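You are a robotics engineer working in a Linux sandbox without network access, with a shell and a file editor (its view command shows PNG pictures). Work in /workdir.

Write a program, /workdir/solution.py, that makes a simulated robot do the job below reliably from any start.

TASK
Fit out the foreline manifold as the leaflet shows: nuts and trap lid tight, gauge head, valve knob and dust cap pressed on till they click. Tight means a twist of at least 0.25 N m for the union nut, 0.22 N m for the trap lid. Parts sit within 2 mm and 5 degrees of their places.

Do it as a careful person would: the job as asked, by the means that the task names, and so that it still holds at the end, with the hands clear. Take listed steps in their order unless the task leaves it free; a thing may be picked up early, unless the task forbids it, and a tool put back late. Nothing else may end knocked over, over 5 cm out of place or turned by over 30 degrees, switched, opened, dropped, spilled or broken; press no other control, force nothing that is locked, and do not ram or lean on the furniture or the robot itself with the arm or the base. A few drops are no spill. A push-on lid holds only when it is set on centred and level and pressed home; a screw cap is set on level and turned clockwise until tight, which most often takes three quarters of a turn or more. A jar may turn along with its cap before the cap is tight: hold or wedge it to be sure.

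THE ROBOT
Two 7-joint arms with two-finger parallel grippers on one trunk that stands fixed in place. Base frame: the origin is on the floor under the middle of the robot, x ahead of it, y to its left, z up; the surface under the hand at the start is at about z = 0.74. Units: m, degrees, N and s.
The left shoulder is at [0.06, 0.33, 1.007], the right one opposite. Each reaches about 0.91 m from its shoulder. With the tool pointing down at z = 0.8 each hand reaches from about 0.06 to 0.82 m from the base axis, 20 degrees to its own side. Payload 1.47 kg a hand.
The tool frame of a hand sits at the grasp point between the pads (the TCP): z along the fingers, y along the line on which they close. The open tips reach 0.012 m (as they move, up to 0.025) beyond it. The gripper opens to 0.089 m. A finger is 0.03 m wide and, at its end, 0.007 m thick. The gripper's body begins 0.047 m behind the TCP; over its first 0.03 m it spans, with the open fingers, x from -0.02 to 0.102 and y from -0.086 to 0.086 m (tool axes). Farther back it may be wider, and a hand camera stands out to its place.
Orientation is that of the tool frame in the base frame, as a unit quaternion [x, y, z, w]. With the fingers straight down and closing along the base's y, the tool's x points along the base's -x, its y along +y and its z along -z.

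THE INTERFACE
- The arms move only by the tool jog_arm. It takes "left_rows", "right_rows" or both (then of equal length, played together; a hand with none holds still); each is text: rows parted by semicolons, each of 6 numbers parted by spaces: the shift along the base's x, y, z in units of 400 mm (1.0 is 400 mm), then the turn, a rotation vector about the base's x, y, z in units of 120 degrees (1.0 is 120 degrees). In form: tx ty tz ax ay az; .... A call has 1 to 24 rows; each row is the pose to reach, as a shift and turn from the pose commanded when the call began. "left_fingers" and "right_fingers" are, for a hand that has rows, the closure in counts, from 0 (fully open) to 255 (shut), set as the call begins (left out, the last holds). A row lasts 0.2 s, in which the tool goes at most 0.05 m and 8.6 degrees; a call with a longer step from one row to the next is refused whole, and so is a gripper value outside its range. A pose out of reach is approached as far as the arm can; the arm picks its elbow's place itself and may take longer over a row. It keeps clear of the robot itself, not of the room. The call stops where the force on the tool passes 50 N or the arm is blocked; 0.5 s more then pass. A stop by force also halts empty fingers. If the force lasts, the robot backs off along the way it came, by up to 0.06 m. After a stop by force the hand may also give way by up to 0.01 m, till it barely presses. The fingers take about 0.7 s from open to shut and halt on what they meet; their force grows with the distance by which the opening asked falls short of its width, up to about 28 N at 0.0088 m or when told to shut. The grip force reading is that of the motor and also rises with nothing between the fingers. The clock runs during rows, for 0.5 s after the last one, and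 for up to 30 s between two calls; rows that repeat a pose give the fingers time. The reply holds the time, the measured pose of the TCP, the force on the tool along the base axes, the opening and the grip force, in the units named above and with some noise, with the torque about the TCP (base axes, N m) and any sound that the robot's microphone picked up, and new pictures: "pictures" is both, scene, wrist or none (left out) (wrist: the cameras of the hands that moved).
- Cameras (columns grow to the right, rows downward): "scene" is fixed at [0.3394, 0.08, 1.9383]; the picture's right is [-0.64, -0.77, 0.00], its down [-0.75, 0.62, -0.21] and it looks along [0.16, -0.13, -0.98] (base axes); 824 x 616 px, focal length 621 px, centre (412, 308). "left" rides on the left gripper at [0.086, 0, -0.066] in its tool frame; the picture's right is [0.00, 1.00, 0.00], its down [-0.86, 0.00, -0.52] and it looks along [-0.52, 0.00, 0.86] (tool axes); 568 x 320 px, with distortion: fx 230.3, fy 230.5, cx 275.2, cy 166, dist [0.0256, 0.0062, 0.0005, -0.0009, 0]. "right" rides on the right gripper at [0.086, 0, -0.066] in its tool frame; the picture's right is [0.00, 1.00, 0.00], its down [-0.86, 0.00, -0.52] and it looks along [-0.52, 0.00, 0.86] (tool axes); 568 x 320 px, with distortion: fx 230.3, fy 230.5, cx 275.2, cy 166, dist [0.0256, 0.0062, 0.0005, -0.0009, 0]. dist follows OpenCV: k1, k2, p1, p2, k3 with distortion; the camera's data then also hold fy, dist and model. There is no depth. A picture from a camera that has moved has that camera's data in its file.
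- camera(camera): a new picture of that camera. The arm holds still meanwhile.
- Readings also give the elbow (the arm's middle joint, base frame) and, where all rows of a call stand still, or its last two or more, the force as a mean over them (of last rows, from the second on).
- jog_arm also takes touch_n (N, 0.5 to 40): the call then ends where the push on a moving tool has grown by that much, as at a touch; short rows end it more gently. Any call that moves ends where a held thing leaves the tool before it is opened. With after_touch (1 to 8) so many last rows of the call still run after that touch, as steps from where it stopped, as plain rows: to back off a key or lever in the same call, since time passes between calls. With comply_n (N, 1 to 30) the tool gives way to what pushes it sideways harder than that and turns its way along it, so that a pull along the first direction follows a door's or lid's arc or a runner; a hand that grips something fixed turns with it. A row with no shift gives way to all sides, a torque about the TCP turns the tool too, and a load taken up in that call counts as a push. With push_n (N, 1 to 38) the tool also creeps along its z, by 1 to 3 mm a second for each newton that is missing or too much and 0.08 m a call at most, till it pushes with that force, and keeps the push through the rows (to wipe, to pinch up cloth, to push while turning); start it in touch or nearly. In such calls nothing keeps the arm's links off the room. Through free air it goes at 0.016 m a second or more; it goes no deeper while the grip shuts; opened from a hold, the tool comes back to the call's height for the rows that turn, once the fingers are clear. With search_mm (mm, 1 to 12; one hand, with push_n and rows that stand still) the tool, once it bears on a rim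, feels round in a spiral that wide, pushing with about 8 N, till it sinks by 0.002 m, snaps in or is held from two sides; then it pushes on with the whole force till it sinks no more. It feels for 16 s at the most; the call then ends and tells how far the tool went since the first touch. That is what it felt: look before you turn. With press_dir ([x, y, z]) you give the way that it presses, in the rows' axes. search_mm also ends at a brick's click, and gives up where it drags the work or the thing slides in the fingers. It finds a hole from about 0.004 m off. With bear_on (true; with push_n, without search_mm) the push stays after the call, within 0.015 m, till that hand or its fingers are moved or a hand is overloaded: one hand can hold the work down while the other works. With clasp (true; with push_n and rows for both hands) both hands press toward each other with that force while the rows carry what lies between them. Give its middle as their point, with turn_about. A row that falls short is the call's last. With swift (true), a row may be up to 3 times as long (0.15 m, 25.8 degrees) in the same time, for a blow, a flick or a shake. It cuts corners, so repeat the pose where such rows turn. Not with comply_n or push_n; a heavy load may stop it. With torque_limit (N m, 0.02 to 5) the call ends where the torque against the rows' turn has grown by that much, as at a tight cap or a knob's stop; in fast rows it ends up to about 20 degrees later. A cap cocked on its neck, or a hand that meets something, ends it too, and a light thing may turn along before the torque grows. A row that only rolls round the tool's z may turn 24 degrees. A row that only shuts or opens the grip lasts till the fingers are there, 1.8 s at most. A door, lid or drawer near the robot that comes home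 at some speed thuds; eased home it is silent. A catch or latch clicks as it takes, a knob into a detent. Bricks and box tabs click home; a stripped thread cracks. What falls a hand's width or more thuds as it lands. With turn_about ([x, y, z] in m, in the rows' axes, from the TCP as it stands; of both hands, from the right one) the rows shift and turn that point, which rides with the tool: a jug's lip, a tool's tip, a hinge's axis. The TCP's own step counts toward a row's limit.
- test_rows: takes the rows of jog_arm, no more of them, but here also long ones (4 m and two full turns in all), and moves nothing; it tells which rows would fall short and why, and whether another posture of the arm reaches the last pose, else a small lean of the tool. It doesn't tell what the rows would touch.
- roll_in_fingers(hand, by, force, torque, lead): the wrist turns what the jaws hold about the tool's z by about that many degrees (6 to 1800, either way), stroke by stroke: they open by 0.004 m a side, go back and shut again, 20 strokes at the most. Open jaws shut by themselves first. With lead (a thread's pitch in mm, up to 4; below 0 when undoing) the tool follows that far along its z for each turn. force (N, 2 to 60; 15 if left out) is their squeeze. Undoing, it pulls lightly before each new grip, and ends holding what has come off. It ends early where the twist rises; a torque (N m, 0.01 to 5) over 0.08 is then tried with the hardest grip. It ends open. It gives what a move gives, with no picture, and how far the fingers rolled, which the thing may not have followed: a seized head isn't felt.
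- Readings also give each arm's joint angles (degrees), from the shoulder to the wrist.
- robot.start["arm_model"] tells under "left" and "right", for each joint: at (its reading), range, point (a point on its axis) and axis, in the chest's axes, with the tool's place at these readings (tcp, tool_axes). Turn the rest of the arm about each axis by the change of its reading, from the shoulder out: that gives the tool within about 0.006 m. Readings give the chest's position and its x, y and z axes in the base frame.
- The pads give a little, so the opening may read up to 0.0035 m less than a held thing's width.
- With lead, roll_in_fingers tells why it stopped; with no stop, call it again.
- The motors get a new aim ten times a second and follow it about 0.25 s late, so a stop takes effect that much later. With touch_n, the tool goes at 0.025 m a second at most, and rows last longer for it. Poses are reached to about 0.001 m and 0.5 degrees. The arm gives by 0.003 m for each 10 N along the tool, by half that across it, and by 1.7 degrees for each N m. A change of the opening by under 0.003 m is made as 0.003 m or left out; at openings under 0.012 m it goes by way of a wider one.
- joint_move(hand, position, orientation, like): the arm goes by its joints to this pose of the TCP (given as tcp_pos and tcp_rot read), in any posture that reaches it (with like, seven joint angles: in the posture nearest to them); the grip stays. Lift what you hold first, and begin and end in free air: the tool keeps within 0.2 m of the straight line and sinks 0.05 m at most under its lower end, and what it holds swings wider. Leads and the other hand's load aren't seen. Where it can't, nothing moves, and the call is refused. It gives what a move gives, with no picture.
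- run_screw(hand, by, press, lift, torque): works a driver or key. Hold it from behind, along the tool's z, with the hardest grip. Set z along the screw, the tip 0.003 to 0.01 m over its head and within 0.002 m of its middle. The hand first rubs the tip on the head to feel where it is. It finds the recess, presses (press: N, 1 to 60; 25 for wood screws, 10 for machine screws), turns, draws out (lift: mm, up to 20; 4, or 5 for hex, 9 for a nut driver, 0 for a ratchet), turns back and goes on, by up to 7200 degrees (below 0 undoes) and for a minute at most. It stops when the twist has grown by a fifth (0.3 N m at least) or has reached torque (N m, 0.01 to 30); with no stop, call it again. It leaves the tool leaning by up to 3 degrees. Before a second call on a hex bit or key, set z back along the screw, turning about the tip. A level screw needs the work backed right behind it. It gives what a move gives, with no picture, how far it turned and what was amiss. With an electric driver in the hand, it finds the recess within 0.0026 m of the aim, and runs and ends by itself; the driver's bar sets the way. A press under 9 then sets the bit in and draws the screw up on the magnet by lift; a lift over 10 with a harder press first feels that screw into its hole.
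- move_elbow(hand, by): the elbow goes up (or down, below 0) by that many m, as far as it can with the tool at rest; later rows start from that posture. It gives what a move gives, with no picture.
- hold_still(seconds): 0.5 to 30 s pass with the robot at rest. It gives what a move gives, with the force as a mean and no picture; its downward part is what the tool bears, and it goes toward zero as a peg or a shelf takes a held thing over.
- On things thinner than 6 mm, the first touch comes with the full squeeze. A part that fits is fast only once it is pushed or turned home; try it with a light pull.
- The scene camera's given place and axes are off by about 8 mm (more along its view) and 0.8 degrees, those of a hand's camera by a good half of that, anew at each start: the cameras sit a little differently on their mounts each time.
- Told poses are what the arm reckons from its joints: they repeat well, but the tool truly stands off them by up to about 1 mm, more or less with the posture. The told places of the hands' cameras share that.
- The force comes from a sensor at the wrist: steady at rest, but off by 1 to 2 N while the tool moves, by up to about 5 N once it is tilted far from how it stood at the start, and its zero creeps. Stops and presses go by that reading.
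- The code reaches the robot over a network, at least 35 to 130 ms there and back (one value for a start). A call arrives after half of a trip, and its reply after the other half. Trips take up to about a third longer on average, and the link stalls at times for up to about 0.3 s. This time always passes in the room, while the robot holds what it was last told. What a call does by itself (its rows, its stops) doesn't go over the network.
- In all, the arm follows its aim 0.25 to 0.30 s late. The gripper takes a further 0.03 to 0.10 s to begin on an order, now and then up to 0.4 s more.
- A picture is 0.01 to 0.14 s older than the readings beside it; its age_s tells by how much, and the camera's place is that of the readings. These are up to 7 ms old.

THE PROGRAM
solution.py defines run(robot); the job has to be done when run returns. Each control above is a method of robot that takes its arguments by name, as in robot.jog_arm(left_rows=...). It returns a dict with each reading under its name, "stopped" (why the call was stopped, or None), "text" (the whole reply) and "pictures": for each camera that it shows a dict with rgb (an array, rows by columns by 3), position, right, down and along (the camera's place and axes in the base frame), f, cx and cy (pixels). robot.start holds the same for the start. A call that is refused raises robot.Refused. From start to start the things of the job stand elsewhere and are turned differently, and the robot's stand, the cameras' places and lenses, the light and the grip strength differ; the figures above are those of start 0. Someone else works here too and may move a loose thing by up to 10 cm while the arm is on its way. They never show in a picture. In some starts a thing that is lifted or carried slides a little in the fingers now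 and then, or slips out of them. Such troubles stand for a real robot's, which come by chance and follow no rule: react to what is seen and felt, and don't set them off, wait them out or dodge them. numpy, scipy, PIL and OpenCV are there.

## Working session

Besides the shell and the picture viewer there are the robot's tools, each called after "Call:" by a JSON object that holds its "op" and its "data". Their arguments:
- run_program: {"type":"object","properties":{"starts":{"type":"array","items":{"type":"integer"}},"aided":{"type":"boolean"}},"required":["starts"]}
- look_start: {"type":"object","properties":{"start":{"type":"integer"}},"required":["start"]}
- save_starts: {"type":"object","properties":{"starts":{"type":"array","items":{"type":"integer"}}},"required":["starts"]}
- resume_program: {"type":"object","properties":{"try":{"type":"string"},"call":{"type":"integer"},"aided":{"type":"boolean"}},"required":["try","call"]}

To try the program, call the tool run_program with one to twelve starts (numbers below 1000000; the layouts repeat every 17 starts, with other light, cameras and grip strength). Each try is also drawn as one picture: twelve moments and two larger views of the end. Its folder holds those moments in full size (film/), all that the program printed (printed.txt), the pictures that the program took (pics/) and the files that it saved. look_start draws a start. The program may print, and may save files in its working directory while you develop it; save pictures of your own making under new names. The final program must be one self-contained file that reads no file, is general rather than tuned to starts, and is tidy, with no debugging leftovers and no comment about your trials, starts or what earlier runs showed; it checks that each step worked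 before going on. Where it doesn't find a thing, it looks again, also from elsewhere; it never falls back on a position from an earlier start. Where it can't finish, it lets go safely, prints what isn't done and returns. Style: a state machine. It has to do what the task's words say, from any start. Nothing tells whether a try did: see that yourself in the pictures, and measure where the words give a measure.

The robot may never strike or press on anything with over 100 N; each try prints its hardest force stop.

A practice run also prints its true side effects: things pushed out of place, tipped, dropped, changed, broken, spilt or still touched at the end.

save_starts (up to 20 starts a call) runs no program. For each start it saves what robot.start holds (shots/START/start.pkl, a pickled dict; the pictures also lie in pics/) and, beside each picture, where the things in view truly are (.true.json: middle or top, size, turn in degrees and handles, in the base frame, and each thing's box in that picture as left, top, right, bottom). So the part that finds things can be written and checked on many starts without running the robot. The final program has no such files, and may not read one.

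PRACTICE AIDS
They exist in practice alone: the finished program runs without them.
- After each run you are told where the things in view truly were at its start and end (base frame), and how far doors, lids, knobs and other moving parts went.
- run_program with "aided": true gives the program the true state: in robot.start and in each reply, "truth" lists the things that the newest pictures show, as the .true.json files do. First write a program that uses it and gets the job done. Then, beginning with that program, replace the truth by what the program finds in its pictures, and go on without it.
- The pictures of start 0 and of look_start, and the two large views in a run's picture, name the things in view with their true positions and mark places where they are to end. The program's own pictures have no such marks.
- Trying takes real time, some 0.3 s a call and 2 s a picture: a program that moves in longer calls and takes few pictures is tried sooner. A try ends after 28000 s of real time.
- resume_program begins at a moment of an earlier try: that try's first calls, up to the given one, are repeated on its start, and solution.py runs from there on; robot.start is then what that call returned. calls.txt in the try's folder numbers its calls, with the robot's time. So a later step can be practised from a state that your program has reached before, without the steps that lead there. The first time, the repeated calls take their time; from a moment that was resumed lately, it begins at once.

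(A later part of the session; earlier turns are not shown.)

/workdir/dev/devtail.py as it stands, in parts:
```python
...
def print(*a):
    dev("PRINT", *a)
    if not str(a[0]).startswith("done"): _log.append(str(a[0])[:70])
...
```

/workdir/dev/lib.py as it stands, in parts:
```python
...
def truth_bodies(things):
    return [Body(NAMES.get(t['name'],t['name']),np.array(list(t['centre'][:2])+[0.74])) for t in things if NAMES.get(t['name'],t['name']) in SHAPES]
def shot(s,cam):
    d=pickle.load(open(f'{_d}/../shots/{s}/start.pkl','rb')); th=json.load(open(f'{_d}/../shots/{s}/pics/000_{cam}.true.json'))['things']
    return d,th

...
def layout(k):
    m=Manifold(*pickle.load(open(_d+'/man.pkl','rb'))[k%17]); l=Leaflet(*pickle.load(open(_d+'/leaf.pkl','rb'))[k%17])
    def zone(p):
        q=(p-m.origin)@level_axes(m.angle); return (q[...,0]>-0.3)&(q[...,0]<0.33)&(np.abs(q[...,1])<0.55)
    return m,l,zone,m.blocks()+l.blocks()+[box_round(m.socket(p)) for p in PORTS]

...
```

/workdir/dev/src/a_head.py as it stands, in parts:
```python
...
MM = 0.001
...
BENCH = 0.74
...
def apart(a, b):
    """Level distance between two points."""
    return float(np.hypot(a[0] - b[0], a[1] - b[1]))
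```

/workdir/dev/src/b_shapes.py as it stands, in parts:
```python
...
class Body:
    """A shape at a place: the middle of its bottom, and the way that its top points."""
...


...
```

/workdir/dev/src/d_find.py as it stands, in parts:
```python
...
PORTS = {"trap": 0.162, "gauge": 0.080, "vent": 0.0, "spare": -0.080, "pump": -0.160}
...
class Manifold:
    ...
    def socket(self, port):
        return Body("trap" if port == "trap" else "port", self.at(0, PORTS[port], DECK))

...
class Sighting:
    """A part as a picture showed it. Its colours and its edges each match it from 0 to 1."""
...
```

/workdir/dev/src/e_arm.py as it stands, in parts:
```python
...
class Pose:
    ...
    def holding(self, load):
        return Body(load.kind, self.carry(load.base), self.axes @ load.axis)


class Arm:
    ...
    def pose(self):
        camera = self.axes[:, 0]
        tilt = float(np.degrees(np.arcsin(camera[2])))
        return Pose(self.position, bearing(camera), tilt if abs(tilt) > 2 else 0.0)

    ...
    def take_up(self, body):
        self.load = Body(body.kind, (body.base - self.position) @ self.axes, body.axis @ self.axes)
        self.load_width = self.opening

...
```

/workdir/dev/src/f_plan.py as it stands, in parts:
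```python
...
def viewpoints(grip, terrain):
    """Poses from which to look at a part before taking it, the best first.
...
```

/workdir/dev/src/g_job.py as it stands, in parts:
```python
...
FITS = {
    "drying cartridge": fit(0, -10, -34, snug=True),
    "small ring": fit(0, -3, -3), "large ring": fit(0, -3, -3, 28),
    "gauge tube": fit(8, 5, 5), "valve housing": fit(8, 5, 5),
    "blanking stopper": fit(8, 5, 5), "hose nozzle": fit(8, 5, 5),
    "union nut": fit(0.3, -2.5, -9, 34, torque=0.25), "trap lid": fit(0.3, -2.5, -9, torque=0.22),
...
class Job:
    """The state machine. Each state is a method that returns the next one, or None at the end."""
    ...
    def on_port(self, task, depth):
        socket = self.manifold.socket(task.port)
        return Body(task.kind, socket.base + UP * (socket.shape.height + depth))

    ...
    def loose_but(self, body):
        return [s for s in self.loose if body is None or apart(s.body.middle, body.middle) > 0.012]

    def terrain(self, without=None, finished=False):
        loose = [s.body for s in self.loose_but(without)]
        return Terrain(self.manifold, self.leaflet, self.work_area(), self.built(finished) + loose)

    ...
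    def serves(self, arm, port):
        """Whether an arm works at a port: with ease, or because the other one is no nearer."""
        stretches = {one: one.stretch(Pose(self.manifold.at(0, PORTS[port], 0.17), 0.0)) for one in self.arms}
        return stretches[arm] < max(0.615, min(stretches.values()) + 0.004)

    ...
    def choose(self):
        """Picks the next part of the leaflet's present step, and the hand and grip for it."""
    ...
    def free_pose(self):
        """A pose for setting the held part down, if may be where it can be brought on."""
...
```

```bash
            start = arm.wrist_angle
            while arm.wrist_angle > -140:
                free = ahead - (start - arm.wrist_angle) - 100
                pace = 10.0 if free > 10 else 2.0
                angle = min(arm.wrist_angle + 150, 16 * pace, max(free, 32))
                stopped = arm.roll(-angle, pace, angle / 360 * PITCH, torque_limit=0.15)
                dev("TURN", round(ahead - start + arm.wrist_angle), arm.read("wrist_torque"), arm.read("wrist_force"), bool(stopped))  #dev
                if stopped and self.tighten(zero):
                    dev("TIGHT", round(ahead - start + arm.wrist_angle))  #dev
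                    arm.set_fingers(hold.width + 0.011)
                    task.body, task.fast = self.on_port(task, way.home), True
                    return self.check
            ahead -= start - arm.wrist_angle
        arm.set_fingers(hold.width + 0.011)
        raise Trouble(f"the {task} does not come tight")

    def tighten(self, zero):
        """Turns on by small steps; returns whether the twist has passed the torque asked for."""
        arm, torque, twists = self.arm, FITS[self.task.kind].torque, []
        while len(twists) < 12 and arm.wrist_angle > -168:
            arm.roll(-2.0, 1.1)
            twists.append(self.twist_felt(zero))
            dev("NUDGE", round(arm.wrist_angle, 1), round(twists[-1], 2), arm.read("wrist_force"))  #dev
            if twists[-1] > 1.45 * torque:
                return True
            if len(twists) >= 5 and max(twists[-3:]) < 0.08:
                break
        return len(twists) >= 4 and min(twists[-4:]) > 1.15 * torque

    def tips_on(self, depth):
        """The pose in which the finger tips touch the top of the part when its bottom is at this depth."""
        kind, rim = self.task.kind, self.arm.rims[self.task.port]
        height = depth + SHAPES[kind].height + tip_reach(FITS[kind].span)
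        return Pose(rim + [*np.add((0, 0), self.stems.get(self.task.port, 0.0)), height], self.port_yaw(rim))

    def feel_top(self):
        """The depth at which the finger tips find the part, or None if it is not on its port."""
        arm, task, way = self.arm, self.task, FITS[self.task.kind]
        thought = task.body.base[2] - self.on_port(task, 0.0).base[2]
        above = self.tips_on(max(way.entry, thought) + 0.012)
        if apart(arm.position, above.position) > 0.012:
            travel(arm, above, self.terrain())
        else:
            arm.go(replace(above, yaw=arm.pose.yaw), 0.015)
            arm.roll(arm.twist(above) - arm.wrist_angle)
        arm.set_fingers(way.span)
        touched = arm.feel_down(self.tips_on(thought), thought - way.home + 3 * MM)
        depth = arm.position[2] - self.tips_on(0.0).position[2]
        dev("TOP", task.kind, touched, "depth %.1f" % (depth * 1e3))  #dev
        return depth if touched and depth > way.home - 1.4 * MM else None

    def press(self):
        """Presses the part home with the shut finger tips, harder and harder until it clicks."""
        arm, task, way = self.arm, self.task, FITS[self.task.kind]
        if self.feel_top() is None:
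            raise Trouble(f"the {task} is not under the fingers")
        home = self.tips_on(way.home)

        def enough(force):
            return force > 15 and (arm.clicked if way.clicks else arm.position[2] < home.position[2] + 0.5 * MM)

        short = arm.push(home.shifted(-UP * 4 * MM), 41, enough) - home.position[2]
        dev("PRESSED", task.kind, "depth %.1f" % ((way.home + short) * 1e3), arm.clicked)  #dev
        arm.go(home.shifted(UP * (short + 0.012)), 0.01)
        task.body = self.on_port(task, way.home + max(short, 0.0))
        if short > (2.5 * MM if arm.clicked else 1.2 * MM):
            raise Trouble(f"the {task} does not go home")
        task.fast = True
        return self.check

    def check(self):
        """Looks at the part on its port. Where the picture leaves doubt, the fingers feel it."""
        arm, task = self.arm, self.task
        rim = arm.rims[task.port]
        arm.go(Pose(np.append(rim[:2], self.stack_top(task.port) + 0.04), arm.pose.yaw), 0.02)
        arm.set_fingers(0.07)
        expected = Body(task.kind, rim + UP * FITS[task.kind].home)
        others = [body for body in self.built() if body is not task.body and body.top > expected.base[2]]
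        freedoms = np.concatenate([LEVEL * MM, [[0, 0, 0.5 * MM, 0, 0, 0]], np.roll(LEVEL, 3, 1) * 0.04])
        view = arm.look()
        body, quality = fit_edges(view, expected, freedoms, 2 * MM, others)
        if task.kind == "union nut":
            kind = next(other.kind for other in self.tasks if other.port == task.port and other.step == 4)
            stem, clear = fit_edges(view, Body(kind, rim + UP * FITS[kind].home), LEVEL * MM, 2 * MM, [body])
            self.stems[task.port] = (stem.base - rim)[:2].clip(-1.3 * MM, 1.3 * MM) * (clear > 0.3)
            dev("STEM", kind, ((stem.base - rim) * 1e3).round(2), round(clear, 2))  #dev
        dev("CHECK", task.kind, ((body.middle - expected.middle) * 1e3).round(2), "lean %.1f q %.2f" % (body.lean, quality))  #dev
        if quality < 0.3 or body.lean > 3 or np.linalg.norm(body.middle - expected.middle) > 1.8 * MM:
            return self.examine
        return self.tick_off

    def examine(self):
        """Feels how high a doubtful part stands on its port, and goes on by that."""
        task, way = self.task, FITS[self.task.kind]
        self.use(min(self.servers(task.port), key=lambda arm: arm is not self.arm))
        self.arm.clicked, depth = False, self.feel_top()
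        self.arm.go(self.arm.pose.shifted(UP * 0.012), 0.01)
        if depth is None:
            self.lose(task.body)
            self.upset.add(task.kind)
            task.body, task.fast = None, False
            raise Trouble(f"the {task.kind} is not on its port")
        if depth < way.home + 1.4 * MM and task.fast == bool(way.torque or way.pressed):
            return self.tick_off
        task.tries += 2
        task.body = self.on_port(task, depth - 0.7 * MM)
        if way.torque and way.is_on(depth):
            return self.screw
        return self.press if way.pressed and depth < way.entry + 0.5 * MM else self.take_off

    def take_off(self):
        """Takes a part that stands too high off its port again."""
        arm, task = self.arm, self.task
        body = task.body.moved(np.append((arm.rims[task.port] - task.body.base)[:2], 0))
        self.grip = Grip(arm, body, grip_pose(body, arm.pose.yaw, 0), HOLDS[task.kind].width,
                         2 * body.shape.radius + 0.014)
        arm.set_fingers(self.grip.opening)
        if arm.slide(self.grip.pose, 3 * MM, touch_n=4):
            raise Trouble(f"a finger met something beside the {task}")
        self.shut_on(body, self.grip.width)
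        task.body, task.fast = None, False
        return self.set_down

    def tick_off(self):
        self.task.done = True
        print(f"done: {self.task}")
        return self.choose

    # ------------------------------------------------------------ setbacks and the end

    def recover(self, trouble):
        """Counts a setback and picks the state that makes it good."""
        self.task.tries += 1
        if not all(self.servers(port) for port in PORTS):
            self.task.tries += 4
            return self.calibrate if self.manifold else self.find_work
        if isinstance(trouble, Dropped):
            self.note_drop(self.arm.held)
            self.arm.load = None
        return self.set_down if self.arm.load else self.choose

    def note_drop(self, body):
        """A part that fell may lie any way up, and may have landed on a port or knocked what is on one."""
        self.lose(body)
        self.upset.add(body.kind)
        for port in PORTS:
            distance = apart(self.manifold.socket(port).base, body.middle)
            if port == self.task.port and distance < 0.02 and not self.relay:
                self.task.body = self.on_port(self.task, FITS[body.kind].seat)
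            elif distance < 0.07:
                self.doubt_port(port)

    def finish(self):
        for arm in self.arms if self.manifold else ():
            try:
                if arm.load:
                    self.set_down()
                self.park(arm)
            except (Trouble, self.robot.Refused) as trouble:
                print(f"the {arm.side} hand stays where it is: {trouble}")
        for task in self.open_tasks:
            print(f"not done: {task}")
        if not self.open_tasks:
            print("the manifold is fitted out")


def run(robot):
    Job(robot).run()
E
python - <<'E'
p='src/e_arm.py'; s=open(p).read()
s=s.replace('''    def forearm(self, pose):''','''    def within_reach(self, point, twist):
        """The upright pose nearest to a point that the arm reaches."""
        aim, radius = self.aim(point), max(apart(point, self.shoulder), 0.25)
        while True:
            pose = Pose(np.append(self.shoulder[:2] + heading(aim) * radius, point[2]), aim + twist)
            if self.stretch(pose) < self.STRETCH - 0.01:
                return pose
            radius -= 0.01

    def forearm(self, pose):''')
s=s.replace('''    def push(self, pose, limit, calm, step=1.5 * MM, enough=lambda force: False):
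        """Pushes down toward a pose, giving way sideways, up to a force over the calm reading; then eases off.

        Returns the height that the TCP got to.
        """
        wound = np.zeros(3)
''','''    def push(self, pose, limit, enough):
        """Pushes from a light touch down toward a pose, giving way sideways; then eases off.

        It ends at a limit of force, or at a force that is enough. Returns the height that the TCP got to.
        """
        wound, calm = np.zeros(3), self.read("wrist_force")
''').replace(".clip(-MM, MM), -step)",".clip(-MM, MM), -1.5 * MM)")
open(p,'w').write(s)
p='src/b_shapes.py'; s=open(p).read()
s=s.replace('''@dataclass
class Block:''','''def settled(body):
    """A part as it comes to rest on the bench when it is let go like this."""
    lean = min([0, *body.shape.rests], key=lambda rest: abs(rest - body.lean))
    return resting(body.kind, np.append(body.middle[:2], BENCH), lean, bearing(body.axis))


@dataclass
class Block:''')
open(p,'w').write(s)
p='src/d_find.py'; s=open(p).read()
s=s.replace('''    share: float
    pixel: float
''','''    share: float
''').replace('''edges,
                        float(share), self.view.pixel_size(body.base), expected)''','''edges,
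                        float(share), expected)''')
s=s.replace('''        contrast, best = max(found, key=lambda pair: pair[0])
    return best, float(contrast)''','''        best = max(found, key=lambda pair: pair[0])[1]
    return best''')
open(p,'w').write(s)
p='devtail.py'; s=open(p).read()
s=s.replace("def run(robot):","""SABOTAGE = None
def sabotage(job):
    if SABOTAGE: SABOTAGE(job)
def run(robot):""")
open(p,'w').write(s)
p='lib.py'; s=open(p).read(); s=s.replace("dev=checkpoint=","dev=checkpoint=sabotage="); open(p,'w').write(s)
p='build.py'; s=open(p).read()
s=s.replace("    s+='RESUME = %r\\n'%(r,)\n","    s+='RESUME = %r\\n'%(r,)\n    if os.environ.get('SAB'): s+=open(d+'/'+os.environ['SAB']).read()\n")
open(p,'w').write(s)
E
cat > sab1.py <<'E'
_rng = np.random.default_rng(5)
def SABOTAGE(job):
    if not job.relay and job.task.misfits == 0:
        e = np.append(heading(_rng.uniform(0, 360)) * _rng.uniform(1.3, 2.4) * MM, 0)
        job.arm.load.base = job.arm.load.base + e; dev("SABOTAGE", (e * 1e3).round(1), (job.arm.axes @ e * 1e3).round(1))
E
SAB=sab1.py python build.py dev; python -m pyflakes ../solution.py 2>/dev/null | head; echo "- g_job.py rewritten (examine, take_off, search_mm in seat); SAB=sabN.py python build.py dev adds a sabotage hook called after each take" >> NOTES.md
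```

```text
0.7397:1 0.7398:4 0.7399:6 0.74:12 0.7401:18 0.7402:28 0.7403:23 0.7404:20 0.7405:12 0.7406:7 0.7407:2 0.7408:4 0.7409:9 0.741:7 0.7411:7 0.7412:11 0.7414:1 0.7415:3 0.7416:1 0.7417:1 0.742:1 0.7421:1 
  68   97.2 DROP 8 hard union nut f 28 leg 0 dt 1.7 h 90 moved 26 [22. 13.] z 0.752 tilt 0 -> 0 [] ght hand): the held thing left the tool;
 117  163.8 DROP 14 hard union nut f 27 leg 0 dt 1.5 h 91 moved 57 [ 16. -55.] z 0.752 tilt 0 -> 0 [] ght hand): the held thing left the tool;
 354  474.9 DROP 42 hard valve knob f 28 leg 1 dt 2.9 h 89 moved 16 [14.  9.] z 0.757 tilt 0 -> 90 ['heard: thud'] ght hand): the held thing left the tool;
67 94.2 jog_arm {'right_rows': 4} [0.5999, 0.1216, 0.859] [0.996, 0.084, 0.0, -0.001] [-0.1, 0.2, 0.2] [-0.02, -0.01, 0.0] 0.0 [27.6, 61.3, 30.2, 45.4, -26.7, 78.2, 39.4] [0.2948, -0.177, 1.108] ['stopped in row 4 (right hand): the held thing left the tool; the commanded pose is now the measured one']
2147 lines
```

```bash
cd /workdir/dev; cat > p1.py <<'E'
from lib import *
EX=pickle.load(open('extra.pkl','rb'))
class Fake:
    Refused=KeyError
    def __init__(s,d): s.start=d
def mkjob(k):
    d,_=shot(k,'scene'); job=Job(Fake(d)); job.manifold,job.leaflet=layout(k)[:2]
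    B=[]
    for s in (k,k+17,k+34):
        for cam in ('scene','left','right'):
            for b in truth_bodies(shot(s,cam)[1]):
                if not any(apart(b.base,o.base)<0.01 for o in B): B.append(b)
    for kind in ('trap lid','dust cap'):
        if not any(b.kind==kind for b in B): B.append(Body(kind,np.append(EX[k,kind][:2],BENCH)))
    job.loose=[Sighting(b,1,0.7,1) for b in B]; job.footprint=[b.base for b in B]
    for arm in job.arms:
        for p in PORTS:
            if job.serves(arm,p): so=job.manifold.socket(p); arm.rims[p]=np.append(so.base[:2],so.top)
    job.arm=job.arms[0]; return job
def setpose(arm,pose):
    arm.readings[arm.side+'_tcp_pos']=pose.position; arm.readings[arm.side+'_tcp_rot']=Rotation.from_matrix(pose.axes).as_quat()
if __name__=='__main__':
  for k in map(int,sys.argv[1:]):
    job=mkjob(k); t0=time.time(); out=[]; worst=99; n=len(job.loose); tmax=0
    while True:
        t1=time.time()
        try: st=job.choose()
        except Trouble as e: out.append('!!'+str(e)); break
        if st is None: break
        if st!=job.approach: out.append('!!'+st.__name__+str(job.task)); break
        g=job.grip; arm=job.arm=g.arm; worst=min(worst,g.clearance*1e3); vp=viewpoints(g,job.terrain()); setpose(arm,g.pose); arm.take_up(g.body); job.loose=job.loose_but(g.body)
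        note='%s/%s t%d c%.0f'%(g.body.kind.split()[1],arm.side[0],g.pose.tilt,g.clearance*1e3)+(' aside' if abs(arm.load.base[0])>5*MM and not g.pose.tilt else '')
        if job.relay:
            try: pose=job.free_pose()
            except Trouble as e: out.append('!!'+str(e)); break
            job.loose.append(Sighting(settled(pose.holding(arm.load)),1,0.7,1)); out.append('R:'+note); setpose(arm,pose)
        else:
            if g.clearance<7*MM or len(vp)<2 or 'aside' in note: out.append(note+' v%d'%len(vp))
            job.task.body=job.on_port(job.task,FITS[job.task.kind].home); job.task.done=True
        arm.load=None; tmax=max(tmax,time.time()-t1)
        if job.task.tries>8: out.append('!!LOOP'); break
    print(k,n,'%.0fs max %.1f'%(time.time()-t0,tmax),'worst %.1f'%worst,'|',', '.join(out),flush=True)
E
(python p1.py 0 1 2 3 4 5 6 7 8 > /tmp/p1a 2>&1 & python p1.py 9 10 11 12 13 14 15 16 > /tmp/p1b 2>&1; wait); cat /tmp/p1a /tmp/p1b
```

```text
0 18 12s max 5.2 worst 11.6 | R:cartridge/l t5 c26, R:ring/l t0 c20, R:ring/r t20 c19, R:ring/l t20 c20, R:tube/r t5 c19, R:nozzle/r t10 c16, R:stopper/r t30 c17, R:nut/l t0 c15
1 18 11s max 3.6 worst 9.2 | R:ring/l t0 c10, R:lid/r t0 c17, R:nut/l t0 c12
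2 18 8s max 3.5 worst 6.1 | nozzle/r t0 c6 v3
3 18 10s max 2.9 worst 8.3 | R:ring/r t5 c10, R:ring/l t0 c20, R:tube/r t0 c16, R:housing/l t20 c8, R:nut/l t0 c16, R:head/r t0 c29, R:cap/r t5 c19
4 18 11s max 4.3 worst 10.8 | R:ring/l t10 c14, R:tube/r t0 c18, R:nozzle/l t20 c11, R:lid/r t0 c14, R:nut/l t0 c39, R:nut/l t15 c11, R:head/r t0 c19
5 18 9s max 3.7 worst 12.4 | R:ring/l t10 c14, R:ring/r t10 c21, R:lid/r t0 c14, R:nut/l t0 c17
6 18 11s max 5.7 worst 6.0 | stopper/r t0 c6 v3, R:nut/l t0 c14
7 18 7s max 2.1 worst 6.0 | R:ring/l t0 c16, R:ring/r t10 c8, nozzle/r t0 c6 v3, R:lid/r t0 c16, R:nut/l t0 c21, R:nut/l t0 c24
8 18 10s max 3.6 worst 6.8 | nut/r t0 c7 v3
9 18 17s max 5.0 worst 6.0 | R:ring/l t5 c10, R:nut/r t0 c9, R:nut/l t0 c16, R:lid/r t0 c17, head/r t0 c6 v3
10 18 13s max 3.8 worst 6.9 | R:cartridge/r t5 c27, ring/r t0 c7 v3, R:ring/r t5 c21, R:ring/r t15 c24, R:tube/r t35 c25, R:lid/r t0 c26, R:nut/l t0 c14, R:nut/l t0 c13
11 18 12s max 4.0 worst 6.1 | R:ring/l t0 c11, R:ring/r t15 c10, housing/l t0 c6 v3, R:tube/r t0 c17, R:nozzle/l t10 c9, R:lid/r t0 c13, R:nut/l t0 c18
12 18 7s max 1.9 worst 10.3 | R:nut/l t0 c10, R:nut/l t0 c20
13 18 12s max 4.3 worst 8.4 | R:ring/r t5 c8, R:ring/r t15 c13, R:housing/r t20 c10, R:lid/r t0 c24, R:nut/l t0 c15
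14 18 17s max 8.2 worst 6.5 | cartridge/r t0 c10 aside v3, R:nut/r t15 c6, R:knob/r t5 c9
15 18 10s max 2.3 worst 6.1 | R:ring/l t0 c21, R:ring/l t0 c21, R:ring/l t0 c28, R:ring/l t20 c11, R:nozzle/l t15 c16, R:tube/r t15 c12, R:lid/r t0 c40, R:nut/l t0 c24, cap/r t0 c6 v3
16 18 6s max 1.4 worst 8.0 | ring/r t0 c8 aside v3, R:ring/l t20 c11, R:nozzle/r t15 c9, R:nut/l t0 c18, R:lid/r t10 c11, R:nut/l t0 c15, R:cap/r t10 c10
```

Call:
{"op": "run_program", "data": {"starts": [2,8,12,17], "aided": true}}

```text
start 2: the program ran to its end; ended at 1314 s after 718 calls; force stops 0; side effects: none; picture: runs/018_start2/film.png
truly, at the start (base frame, m): small centring ring middle [0.428, 0.233, 0.745], turned 134.0 degrees; gauge tube middle [0.409, -0.179, 0.766], turned -93.0 degrees; small centring ring middle [0.339, 0.488, 0.745], turned -99.0 degrees; valve housing middle [0.338, -0.27, 0.763], turned 98.0 degrees; small centring ring middle [0.644, -0.078, 0.745], turned 103.0 degrees; blanking stopper middle [0.458, -0.308, 0.756], turned 121.0 degrees; small centring ring middle [0.625, 0.229, 0.745], turned 0.0 degrees; hose nozzle middle [0.607, 0.075, 0.765], turned 36.0 degrees; drying cartridge middle [0.584, 0.361, 0.763], turned -50.0 degrees; large centring ring middle [0.414, 0.422, 0.745], turned 93.0 degrees; union nut middle [0.354, 0.332, 0.752], turned 114.0 degrees; union nut middle [0.516, 0.497, 0.752], turned -163.0 degrees; union nut middle [0.287, 0.149, 0.752], turned -170.0 degrees; union nut middle [0.405, 0.131, 0.752], turned -148.0 degrees; gauge head middle [0.4, -0.015, 0.758], turned 77.0 degrees; valve knob middle [0.342, -0.205, 0.748], turned -103.0 degrees
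truly, at the end (base frame, m): valve housing middle [0.525, 0.07, 0.818], turned 96.0 degrees; blanking stopper middle [0.524, -0.01, 0.811], turned 118.0 degrees; hose nozzle middle [0.526, -0.09, 0.82], turned 79.0 degrees; union nut middle [0.525, -0.01, 0.793], turned 65.0 degrees; union nut middle [0.525, -0.09, 0.793], turned -155.0 degrees; union nut middle [0.525, 0.07, 0.793], turned 154.0 degrees; union nut middle [0.525, 0.15, 0.793], turned -101.0 degrees; gauge head middle [0.525, 0.151, 0.855], turned 43.0 degrees; valve knob middle [0.525, 0.07, 0.839], turned -101.0 degrees; dust cap middle [0.526, -0.09, 0.837], turned -94.0 degrees; trap lid middle [0.525, 0.232, 0.819], turned -44.0 degrees; yellow plug middle [0.332, 0.594, 0.746], turned 0.0 degrees; orange plug middle [0.374, 0.594, 0.746], turned 0.0 degrees; green plug middle [0.416, 0.594, 0.746], turned 0.0 degrees
done 18;  setback: the trap lid is not where it was seen | the manifold is fitted out

start 8: the program ran to its end; ended at 2176 s after 985 calls; force stops 1, the hardest at 50 N; side effects: vac ring is still touched; picture: runs/018_start8/film.png
truly, at the start (base frame, m): small centring ring middle [0.438, 0.141, 0.745], turned 44.0 degrees; gauge tube middle [0.363, -0.396, 0.766], turned -72.0 degrees; small centring ring middle [0.248, -0.272, 0.745], turned 56.0 degrees; valve housing middle [0.346, -0.205, 0.763], turned -107.0 degrees; small centring ring middle [0.516, 0.062, 0.745], turned 57.0 degrees; blanking stopper middle [0.513, -0.146, 0.756], turned -42.0 degrees; small centring ring middle [0.239, -0.447, 0.745], turned 164.0 degrees; hose nozzle middle [0.52, -0.349, 0.765], turned -119.0 degrees; drying cartridge middle [0.321, 0.121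, 0.763], turned 31.0 degrees; large centring ring middle [0.245, 0.166, 0.745], turned 83.0 degrees; union nut middle [0.557, 0.169, 0.752], turned -108.0 degrees; union nut middle [0.286, 0.032, 0.752], turned -47.0 degrees; union nut middle [0.36, 0.274, 0.752], turned 123.0 degrees; union nut middle [0.508, -0.033, 0.752], turned -94.0 degrees; gauge head middle [0.303, -0.059, 0.758], turned -13.0 degrees; valve knob middle [0.338, -0.296, 0.748], turned 27.0 degrees
truly, at the end (base frame, m): small centring ring middle [0.156, -0.145, 0.746], turned 37.0 degrees; gauge tube middle [0.53, -0.125, 0.755], turned 68.0 degrees; valve housing middle [0.425, -0.13, 0.818], turned -107.0 degrees; blanking stopper middle [0.424, -0.21, 0.811], turned 5.0 degrees; hose nozzle middle [0.425, -0.289, 0.82], turned -126.0 degrees; union nut middle [0.425, -0.29, 0.793], turned -129.0 degrees; union nut middle [0.425, -0.05, 0.793], turned 77.0 degrees; union nut middle [0.425, -0.21, 0.793], turned 47.0 degrees; union nut middle [0.425, -0.13, 0.793], turned 169.0 degrees; gauge head middle [0.426, -0.049, 0.823], turned -41.0 degrees; valve knob middle [0.338, -0.296, 0.748], turned 27.0 degrees; dust cap middle [0.233, -0.16, 0.752], turned -13.0 degrees; trap lid middle [0.425, 0.032, 0.819], turned 99.0 degrees; yellow plug middle [0.232, 0.394, 0.746], turned 0.0 degrees; orange plug middle [0.274, 0.394, 0.746], turned 0.0 degrees; green plug middle [0.316, 0.394, 0.746], turned 0.0 degrees
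done 15;  setback: the gauge head is not to be seen | setback: the gauge head is not to be seen | setback: the gauge head is not to be seen | setback: the gauge head is not to be seen | setback: the gauge head is not to be seen

start 12: the program ran to its end; ended at 1174 s after 476 calls; force stops 0; side effects: none; picture: runs/018_start12/film.png
truly, at the start (base frame, m): small centring ring middle [0.479, 0.183, 0.745], turned 89.0 degrees; gauge tube middle [0.414, -0.277, 0.766], turned 165.0 degrees; small centring ring middle [0.665, -0.044, 0.745], turned 118.0 degrees; valve housing middle [0.452, -0.389, 0.763], turned 82.0 degrees; small centring ring middle [0.658, -0.185, 0.745], turned -70.0 degrees; blanking stopper middle [0.513, -0.27, 0.756], turned 166.0 degrees; small centring ring middle [0.465, -0.094, 0.745], turned -164.0 degrees; hose nozzle middle [0.661, -0.381, 0.765], turned -82.0 degrees; drying cartridge middle [0.618, 0.374, 0.763], turned 48.0 degrees; large centring ring middle [0.488, 0.111, 0.745], turned -10.0 degrees; union nut middle [0.497, 0.326, 0.752], turned 127.0 degrees; union nut middle [0.396, 0.127, 0.752], turned -169.0 degrees; union nut middle [0.691, 0.073, 0.752], turned 163.0 degrees; union nut middle [0.398, 0.044, 0.752], turned -107.0 degrees; gauge head middle [0.627, -0.297, 0.758], turned -70.0 degrees; valve knob middle [0.539, -0.393, 0.748], turned -25.0 degrees
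truly, at the end (base frame, m): small centring ring middle [0.575, 0.05, 0.792], turned 69.0 degrees; gauge tube middle [0.575, 0.051, 0.821], turned -144.0 degrees; small centring ring middle [0.575, -0.11, 0.792], turned 64.0 degrees; valve housing middle [0.573, -0.035, 0.817], turned 149.0 degrees; small centring ring middle [0.575, -0.19, 0.792], turned -134.0 degrees; blanking stopper middle [0.513, -0.27, 0.756], turned 166.0 degrees; small centring ring middle [0.579, -0.014, 0.796], turned -91.0 degrees; hose nozzle middle [0.661, -0.381, 0.765], turned -82.0 degrees; drying cartridge middle [0.575, 0.133, 0.797], turned 65.0 degrees; large centring ring middle [0.575, 0.131, 0.81], turned -74.0 degrees; union nut middle [0.497, 0.326, 0.752], turned 127.0 degrees; union nut middle [0.396, 0.127, 0.752], turned -169.0 degrees; union nut middle [0.691, 0.073, 0.752], turned 163.0 degrees; union nut middle [0.398, 0.044, 0.752], turned -107.0 degrees; gauge head middle [0.627, -0.297, 0.758], turned -70.0 degrees; valve knob middle [0.539, -0.393, 0.748], turned -25.0 degrees
done 7;  setback: the valve housing is not to be seen | setback: the valve housing is not to be seen | setback: the valve housing is not to be seen | setback: the valve housing is not to be seen | setback: the valve housing is not to be seen

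start 17: the program ran to its end; ended at 1145 s after 461 calls; force stops 0; side effects: none; picture: runs/018_start17/film.png
truly, at the start (base frame, m): small centring ring middle [0.511, 0.255, 0.745], turned -144.0 degrees; gauge tube middle [0.76, -0.162, 0.766], turned -23.0 degrees; small centring ring middle [0.766, -0.029, 0.745], turned 54.0 degrees; valve housing middle [0.574, -0.007, 0.763], turned -149.0 degrees; small centring ring middle [0.49, -0.319, 0.745], turned 146.0 degrees; blanking stopper middle [0.873, -0.435, 0.756], turned 163.0 degrees; small centring ring middle [0.812, 0.136, 0.745], turned 20.0 degrees; hose nozzle middle [0.786, -0.273, 0.765], turned 32.0 degrees; drying cartridge middle [0.756, 0.213, 0.763], turned 0.0 degrees; large centring ring middle [0.67, 0.24, 0.745], turned 176.0 degrees; union nut middle [0.681, 0.109, 0.752], turned -176.0 degrees; union nut middle [0.506, 0.125, 0.752], turned -63.0 degrees; union nut middle [0.501, -0.065, 0.752], turned -96.0 degrees; union nut middle [0.6, 0.121, 0.752], turned 167.0 degrees; gauge head middle [0.51, -0.249, 0.758], turned 42.0 degrees; valve knob middle [0.696, -0.409, 0.748], turned 164.0 degrees
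truly, at the end (base frame, m): small centring ring middle [0.675, -0.13, 0.792], turned -70.0 degrees; gauge tube middle [0.551, -0.273, 0.755], turned 0.0 degrees; small centring ring middle [0.675, -0.21, 0.792], turned 159.0 degrees; valve housing middle [0.674, -0.131, 0.818], turned 159.0 degrees; small centring ring middle [0.675, -0.051, 0.792], turned -155.0 degrees; blanking stopper middle [0.873, -0.435, 0.756], turned 163.0 degrees; small centring ring middle [0.674, -0.29, 0.792], turned -21.0 degrees; hose nozzle middle [0.786, -0.273, 0.765], turned 32.0 degrees; drying cartridge middle [0.675, 0.032, 0.798], turned -70.0 degrees; large centring ring middle [0.675, 0.032, 0.81], turned 173.0 degrees; union nut middle [0.681, 0.109, 0.752], turned -176.0 degrees; union nut middle [0.506, 0.125, 0.752], turned -63.0 degrees; union nut middle [0.501, -0.065, 0.752], turned -96.0 degrees; union nut middle [0.6, 0.121, 0.752], turned 167.0 degrees; gauge head middle [0.51, -0.249, 0.758], turned 42.0 degrees; valve knob middle [0.696, -0.409, 0.748], turned 164.0 degrees
done 7;  setback: the gauge tube is not to be seen | setback: the gauge tube is not to be seen | setback: the gauge tube is not to be seen | setback: the gauge tube is not to be seen | setback: the gauge tube is not to be seen
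```

```bash
cd /workdir/runs; for s in 2 8; do echo == $s; grep -E "SABOTAGE|SEAT|FELT|CHECK|PRINT setb|TOP|PRESSED" 018_start$s/log.txt | sed -E 's/^ *([0-9]+) +[0-9.]+ /\1 /' | grep -v "not to be seen" | cut -c1-260 | head -75; done
```

```text
== 2
97 SABOTAGE [ 0.7 -2.1  0. ] [-2.2 -0.1 -0. ]
103 SEAT drying cartridge [0. 0.] depth 0.1 [1.4  0.24]
104 FELT depth -7.8 [-1.67  4.59] [ 1.  -0.1  1. ] 0.0 ['the left tool went since the first touch: [-0.0017, 0.0043, -0.0076]', 'stopped in row 2 (left hand): it sank and bears again, or is held from two sides; the commanded pose is now the measured one']
110 TOP drying cartridge True depth -6.1
147 PRESSED drying cartridge depth -33.2 False
151 CHECK drying cartridge [-0.13 -0.38 -0.08] lean 0.9 q 0.69
159 SABOTAGE [-1.6 -0.2  0. ] [-0.  -1.6 -0. ]
165 SEAT large ring [0. 0.] depth -1.0 [ 0.27 -0.46]
166 FELT depth -3.7 [-0.27 -1.98] [0.  0.5 0.3] 0.0 ['the left tool went since the first touch: [-0.0008, -0.0015, -0.0018]', 'stopped in row 2 (left hand): it sank and bears again, or is held from two sides; the commanded pose is now the measured one']
170 CHECK large ring [-0.63 -0.71  0.23] lean 0.6 q 0.66
178 SABOTAGE [1.6 0.6 0. ] [ 1.5  0.8 -0. ]
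183 SEAT small ring [0. 0.] depth -0.7 [0.57 0.35]
184 FELT depth -1.9 [-0.55  2.28] [ 0.5  0.1 -0.3] 0.0 ['the left tool went since the first touch: [-0.0015, 0.0019, -0.0004]', 'stopped in row 2 (left hand): it sank and bears again, or is held from two sides; the commanded pose is now the measured one']
188 CHECK small ring [-1.   -0.41  0.14] lean 0.8 q 0.68
197 SABOTAGE [-1.1  0.7  0. ] [0.2 1.3 0. ]
203 SEAT small ring [0. 0.] depth -1.3 [-0.08  0.53]
204 FELT depth -2.6 [-1.23  1.68] [ 8.7 -6.9  6.1] 0.0 ['the left tool went since the first touch: [-0.0013, 0.0019, -0.0004]']
208 CHECK small ring [-0.1   0.75  0.03] lean 0.8 q 0.72
217 SABOTAGE [2.3 0.7 0. ] [-0.3 -2.4 -0. ]
223 SEAT small ring [0. 0.] depth -0.9 [-0.37 -0.76]
224 FELT depth -2.2 [-1.1  -2.06] [ 0.2 -0.7  1. ] 0.0 ['the left tool went since the first touch: [-0.0013, 0.0, -0.0008]', 'stopped in row 2 (left hand): it sank and bears again, or is held from two sides; the commanded pose is now the measured one']
228 CHECK small ring [-0.02  1.15 -0.01] lean 0.9 q 0.71
240 SABOTAGE [-0.9 -1.3  0. ] [ 0.2 -1.5 -0. ]
245 SEAT small ring [0. 0.] depth -1.0 [-0.09 -0.41]
246 FELT depth -2.5 [-1.59 -0.48] [1.  1.9 6.6] 0.0 ['the right tool went since the first touch: [-0.0017, -0.0001, -0.0011]']
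250 CHECK small ring [ 0.28  0.14 -0.42] lean 3.0 q 0.59
258 SABOTAGE [-2.2  0.9  0. ] [-0.1 -2.4  0. ]
263 SEAT gauge tube [0. 0.] depth 5.2 [ 0.54 -0.37]
267 CHECK gauge tube [-0.16  1.21 -0.15] lean 0.9 q 0.48
275 SABOTAGE [ 1.8 -1.3  0. ] [-1.4  1.7  0. ]
280 SEAT valve housing [0. 0.] depth 5.0 [-0.31  0.49]
284 CHECK valve housing [ 0.88 -0.23 -0.07] lean 0.5 q 0.50
292 SABOTAGE [-1.4  1.2  0. ] [ 1.2 -1.4  0. ]
297 SEAT blanking stopper [0. 0.] depth 7.8 [-0.19 -0.17]
298 FELT depth 4.8 [-0.05 -2.25] [0.4 2.  8.2] 0.0 ['the right tool went since the first touch: [-0.0013, -0.0029, -0.0003]']
302 CHECK blanking stopper [-1.67  0.11 -0.31] lean 0.7 q 0.39
312 SABOTAGE [-0.6 -1.2  0. ] [-1.3  0.4  0. ]
318 SEAT hose nozzle [0. 0.] depth 6.9 [-0.36  0.  ]
319 FELT depth 4.9 [0.44 0.19] [-1.7  0.8  7.2] 2.0267523819257915 ['the right tool went since the first touch: [0.0002, -0.0012, -0.002]']
323 CHECK hose nozzle [1.29 0.54 0.02] lean 0.2 q 0.39
328 PRINT setback: the trap lid is not where it was seen
337 SABOTAGE [-1.5 -0.5  0. ] [-1.5 -0.5  0. ]
345 SEAT union nut [0. 0.] depth -1.7 [-0.66 -0.67]
380 CHECK union nut [-0.32  0.09  0.23] lean 0.5 q 0.67
389 SABOTAGE [ 1.  -0.9  0. ] [ 1.4 -0.1 -0. ]
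398 SEAT union nut [0. 0.] depth -2.6 [ 0.92 -0.55]
432 CHECK union nut [-0.05  0.8   0.15] lean 0.8 q 0.64
441 SABOTAGE [-1. -2.  0.] [ 0.6  2.2 -0. ]
449 SEAT union nut [0. 0.] depth 0.1 [1.96 1.02]
450 FELT depth -2.2 [1.81 0.84] [ 0.9 -2.9  2. ] 0.0 ['the left tool went since the first touch: [0.0002, 0.0001, -0.0021]']
483 CHECK union nut [-0.19  0.6   0.5 ] lean 0.6 q 0.60
492 SABOTAGE [0.3 2.3 0. ] [-2.3 -0.3  0. ]
500 SEAT union nut [0. 0.] depth -0.4 [-0.34 -0.04]
501 FELT depth -2.5 [-2.32 -0.67] [ 0.3 -0.6 -0.1] 0.0 ['the left tool went since the first touch: [-0.0016, 0.0004, -0.0022]', 'stopped in row 2 (left hand): it sank and bears again, or is held from two sides; the commanded pose is now the measured one']
534 CHECK union nut [ 0.03 -0.06  0.23] lean 0.5 q 0.61
556 SABOTAGE [ 0.9 -0.9  0. ] [ 0.9 -1.  -0. ]
563 SEAT trap lid [0. 0.] depth -2.4 [ 1.1  -0.37]
595 CHECK trap lid [-0.57  0.71  0.12] lean 1.0 q 0.50
603 SABOTAGE [-0.3 -1.3  0. ] [0.8 1.  0. ]
608 SEAT gauge head [0. 0.] depth 56.4 [0.9  1.56]
609 FELT depth 51.5 [0.85 1.5 ] [ 1.1  0.3 -0.2] 0.0 ['the left tool went since the first touch: [-0.0001, -0.0003, -0.0028]', 'stopped in row 2 (left hand): it sank and bears again, or is held from two sides; the commanded pose is now the measured one']
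615 TOP gauge head True depth 51.5
627 PRESSED gauge head depth 46.5 True
631 CHECK gauge head [-0.2   1.78  0.63] lean 0.3 q 0.59
636 TOP gauge head True depth 46.7
646 SABOTAGE [-1.8 -0.   0. ] [ 0.1  1.8 -0. ]
652 SEAT valve knob [0. 0.] depth 49.3 [ 0.65 -0.39]
653 FELT depth 41.4 [-0.11  0.95] [0.1 0.3 0.2] 0.0 ['the left tool went since the first touch: [-0.0009, 0.0014, -0.0079]', 'stopped in row 2 (left hand): it sank and bears again, or is held from two sides; the commanded pose is now the measured one']
659 TOP valve knob True depth 42.8
675 PRESSED valve knob depth 41.9 True
679 CHECK valve knob [ 0.25 -0.18 -0.45] lean 0.5 q 0.58
689 SABOTAGE [0.5 1.6 0. ] [-0.8  1.4  0. ]
694 SEAT dust cap [0. 0.] depth 55.1 [1.55 0.34]
695 FELT depth 36.0 [-0.53  0.36] [0.1 0.  0.4] 0.0 ['the left tool went since the first touch: [-0.0011, 0.0005, 0.0002]', 'stopped in row 2 (left hand): it sank and bears again, or is held from two sides; the commanded pose is now the measured one']
701 TOP dust cap True depth 37.3
== 8
97 SABOTAGE [ 0.7 -2.1  0. ] [-0.4  2.1  0. ]
103 SEAT drying cartridge [0. 0.] depth -2.8 [ 0.86 -0.38]
104 FELT depth -14.9 [ 1.87 -2.54] [-2.5  6.8  7.3] 0.0 ['the left tool went since the first touch: [0.0025, -0.0041, -0.0113]']
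110 TOP drying cartridge True depth -13.1
140 PRESSED drying cartridge depth -33.3 False
144 CHECK drying cartridge [0.03 0.2  0.03] lean 1.7 q 0.68
152 SABOTAGE [-1.6 -0.2  0. ] [ 0.2  1.6 -0. ]
158 SEAT large ring [0. 0.] depth -0.9 [-0.19  0.16]
159 FELT depth -3.0 [-1.14  2.  ] [0.8 0.4 0.6] 0.0 ['the left tool went since the first touch: [-0.0014, 0.0023, -0.0018]', 'stopped in row 2 (left hand): it sank and bears again, or is held from two sides; the commanded pose is now the measured one']
163 CHECK large ring [-1.11  0.08  0.26] lean 1.3 q 0.71
171 SABOTAGE [1.6 0.6 0. ] [ 0.4 -1.7  0. ]
177 SEAT small ring [0. 0.] depth 0.0 [0.33 0.63]
178 FELT depth -1.7 [-1.2 -2.3] [0.5 0.5 0.5] 0.0 ['the left tool went since the first touch: [-0.0025, -0.0013, -0.0011]', 'stopped in row 2 (left hand): it sank and bears again, or is held from two sides; the commanded pose is now the measured one']
182 CHECK small ring [ 0.04  0.41 -0.  ] lean 1.2 q 0.71
189 SABOTAGE [-1.1  0.7  0. ] [-0.7  1.2 -0. ]
194 SEAT small ring [0. 0.] depth -1.9 [ 0.22 -0.08]
198 CHECK small ring [ 0.6  -0.41 -0.05] lean 1.3 q 0.72
206 SABOTAGE [2.3 0.7 0. ] [2.  1.3 0. ]
212 SEAT small ring [0. 0.] depth -0.8 [ 0.1  -0.56]
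213 FELT depth -2.1 [0.74 1.74] [ 1.1 -2.1  7.1] 0.0 ['the left tool went since the first touch: [0.0008, 0.0035, 0.0001]']
217 CHECK small ring [-0.92  2.21  0.08] lean 0.3 q 0.32
222 TOP small ring True depth -2.9
235 SABOTAGE [-0.9 -1.3  0. ] [-1.5  0.5 -0. ]
240 SEAT small ring [0. 0.] depth -0.6 [0.13 0.19]
241 FELT depth -2.5 [-1.12 -1.95] [0.8 0.  0.4] 0.0 ['the right tool went since the first touch: [-0.0018, -0.0022, -0.0017]', 'stopped in row 2 (right hand): it sank and bears again, or is held from two sides; the commanded pose is now the measured one']
245 CHECK small ring [ 0.36 -0.45 -0.31] lean 0.7 q 0.69
252 SABOTAGE [-2.2  0.9  0. ] [ 0.8 -2.2  0. ]
257 SEAT gauge tube [0. 0.] depth 8.1 [0.45 0.61]
258 FELT depth 5.0 [ 0.54 -0.8 ] [ 0.8 -0.1  0.5] 0.0 ['the right tool went since the first touch: [0.0005, -0.0012, -0.003]', 'stopped in row 2 (right hand): it sank and bears again, or is held from two sides; the commanded pose is now the measured one']
262 CHECK gauge tube [ 0.13  1.13 -0.1 ] lean 0.2 q 0.58
270 SABOTAGE [ 1.8 -1.3  0. ] [1.4 1.7 0. ]
275 SEAT valve housing [0. 0.] depth 6.4 [-0.48  0.27]
279 CHECK valve housing [ 0.4   2.04 -0.04] lean 0.6 q 0.23
284 TOP valve housing False depth 2.3
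285 PRINT setback: the valve housing is not on its port
300 PRINT setback: a finger met something over the blanking stopper
307 PRINT setback: a finger met something over the blanking stopper
314 PRINT setback: a finger met something over the blanking stopper
321 PRINT setback: a finger met something over the blanking stopper
331 SABOTAGE [-1.4  1.2  0. ] [ 1.3 -1.3  0. ]
336 SEAT hose nozzle [0. 0.] depth 8.3 [0.63 0.28]
337 FELT depth 5.0 [ 2.45 -3.13] [ 0.  -0.8  1.8] 0.0 ['the right tool went since the first touch: [0.0017, -0.004, -0.0028]', 'stopped in row 2 (right hand): it sank and bears again, or is held from two sides; the commanded pose is now the measured one']
341 CHECK hose nozzle [ 1.03 -0.89  0.01] lean 0.5 q 0.47
348 PRINT setback: a finger met something over the blanking stopper
356 PRINT setback: a finger met something over the blanking stopper
369 SABOTAGE [-0.6 -1.2  0. ] [ 1.3 -0.5 -0. ]
374 SEAT blanking stopper [0. 0.] depth 5.0 [0.01 0.14]
378 CHECK blanking stopper [ 0.04 -0.13 -0.11] lean 1.6 q 0.62
386 PRINT setback: a finger met something over the valve housing
411 PRINT setback: a finger met something over the valve housing
420 PRINT setback: a finger met something over the valve housing
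429 PRINT setback: a finger met something over the valve housing
436 PRINT setback: a finger met something over the valve housing
445 PRINT setback: a finger met something over the valve housing
454 PRINT setback: a finger met something over the valve housing
466 SABOTAGE [-1.5 -0.5  0. ] [-1.6 -0.   0. ]
471 SEAT valve housing [0. 0.] depth 0.8 [-0.15 -0.14]
472 FELT depth -1.9 [0.57 2.81] [-1.7 -2.9  7. ] 0.0 ['the right tool went since the first touch: [0.0001, 0.0029, -0.002]']
472 PRINT setback: the valve housing on the vent port does not go on
493 SEAT valve housing [0. 0.] depth 0.9 [0.16 0.47]
494 FELT depth -2.0 [-2.47  0.82] [ 0.9 -2.5  5.5] 0.0 ['the right tool went since the first touch: [-0.0037, 0.0, -0.0017]']
494 PRINT setback: the valve housing on the vent port does not go on
508 TOP small ring False depth -6.6
509 PRINT setback: the small ring is not on its port
520 SABOTAGE [ 1.  -0.9  0. ] [ 1.   0.9 -0. ]
526 SEAT small ring [0. 0.] depth -1.3 [-0.31  0.68]
527 FELT depth -2.0 [-2.24  1.47] [-1.7 -0.6  9.4] 0.0 ['the right tool went since the first touch: [-0.0015, 0.0005, -0.0003]']
531 CHECK small ring [ 0.36  0.12 -0.3 ] lean 0.5 q 0.68
547 SEAT valve housing [0. 0.] depth 4.6 [0.19 0.14]
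551 CHECK valve housing [ 0.77  0.46 -0.09] lean 0.6 q 0.62
559 SABOTAGE [-1. -2.  0.] [-1.8 -1.4 -0. ]
566 SEAT trap lid [0. 0.] depth -1.0 [-0.37  0.15]
600 CHECK trap lid [-0.29  0.72  0.15] lean 0.4 q 0.36
609 SABOTAGE [0.3 2.3 0. ] [-0.9 -2.1  0. ]
618 SEAT union nut [0. 0.] depth -0.6 [ 2.75 -0.54]
```

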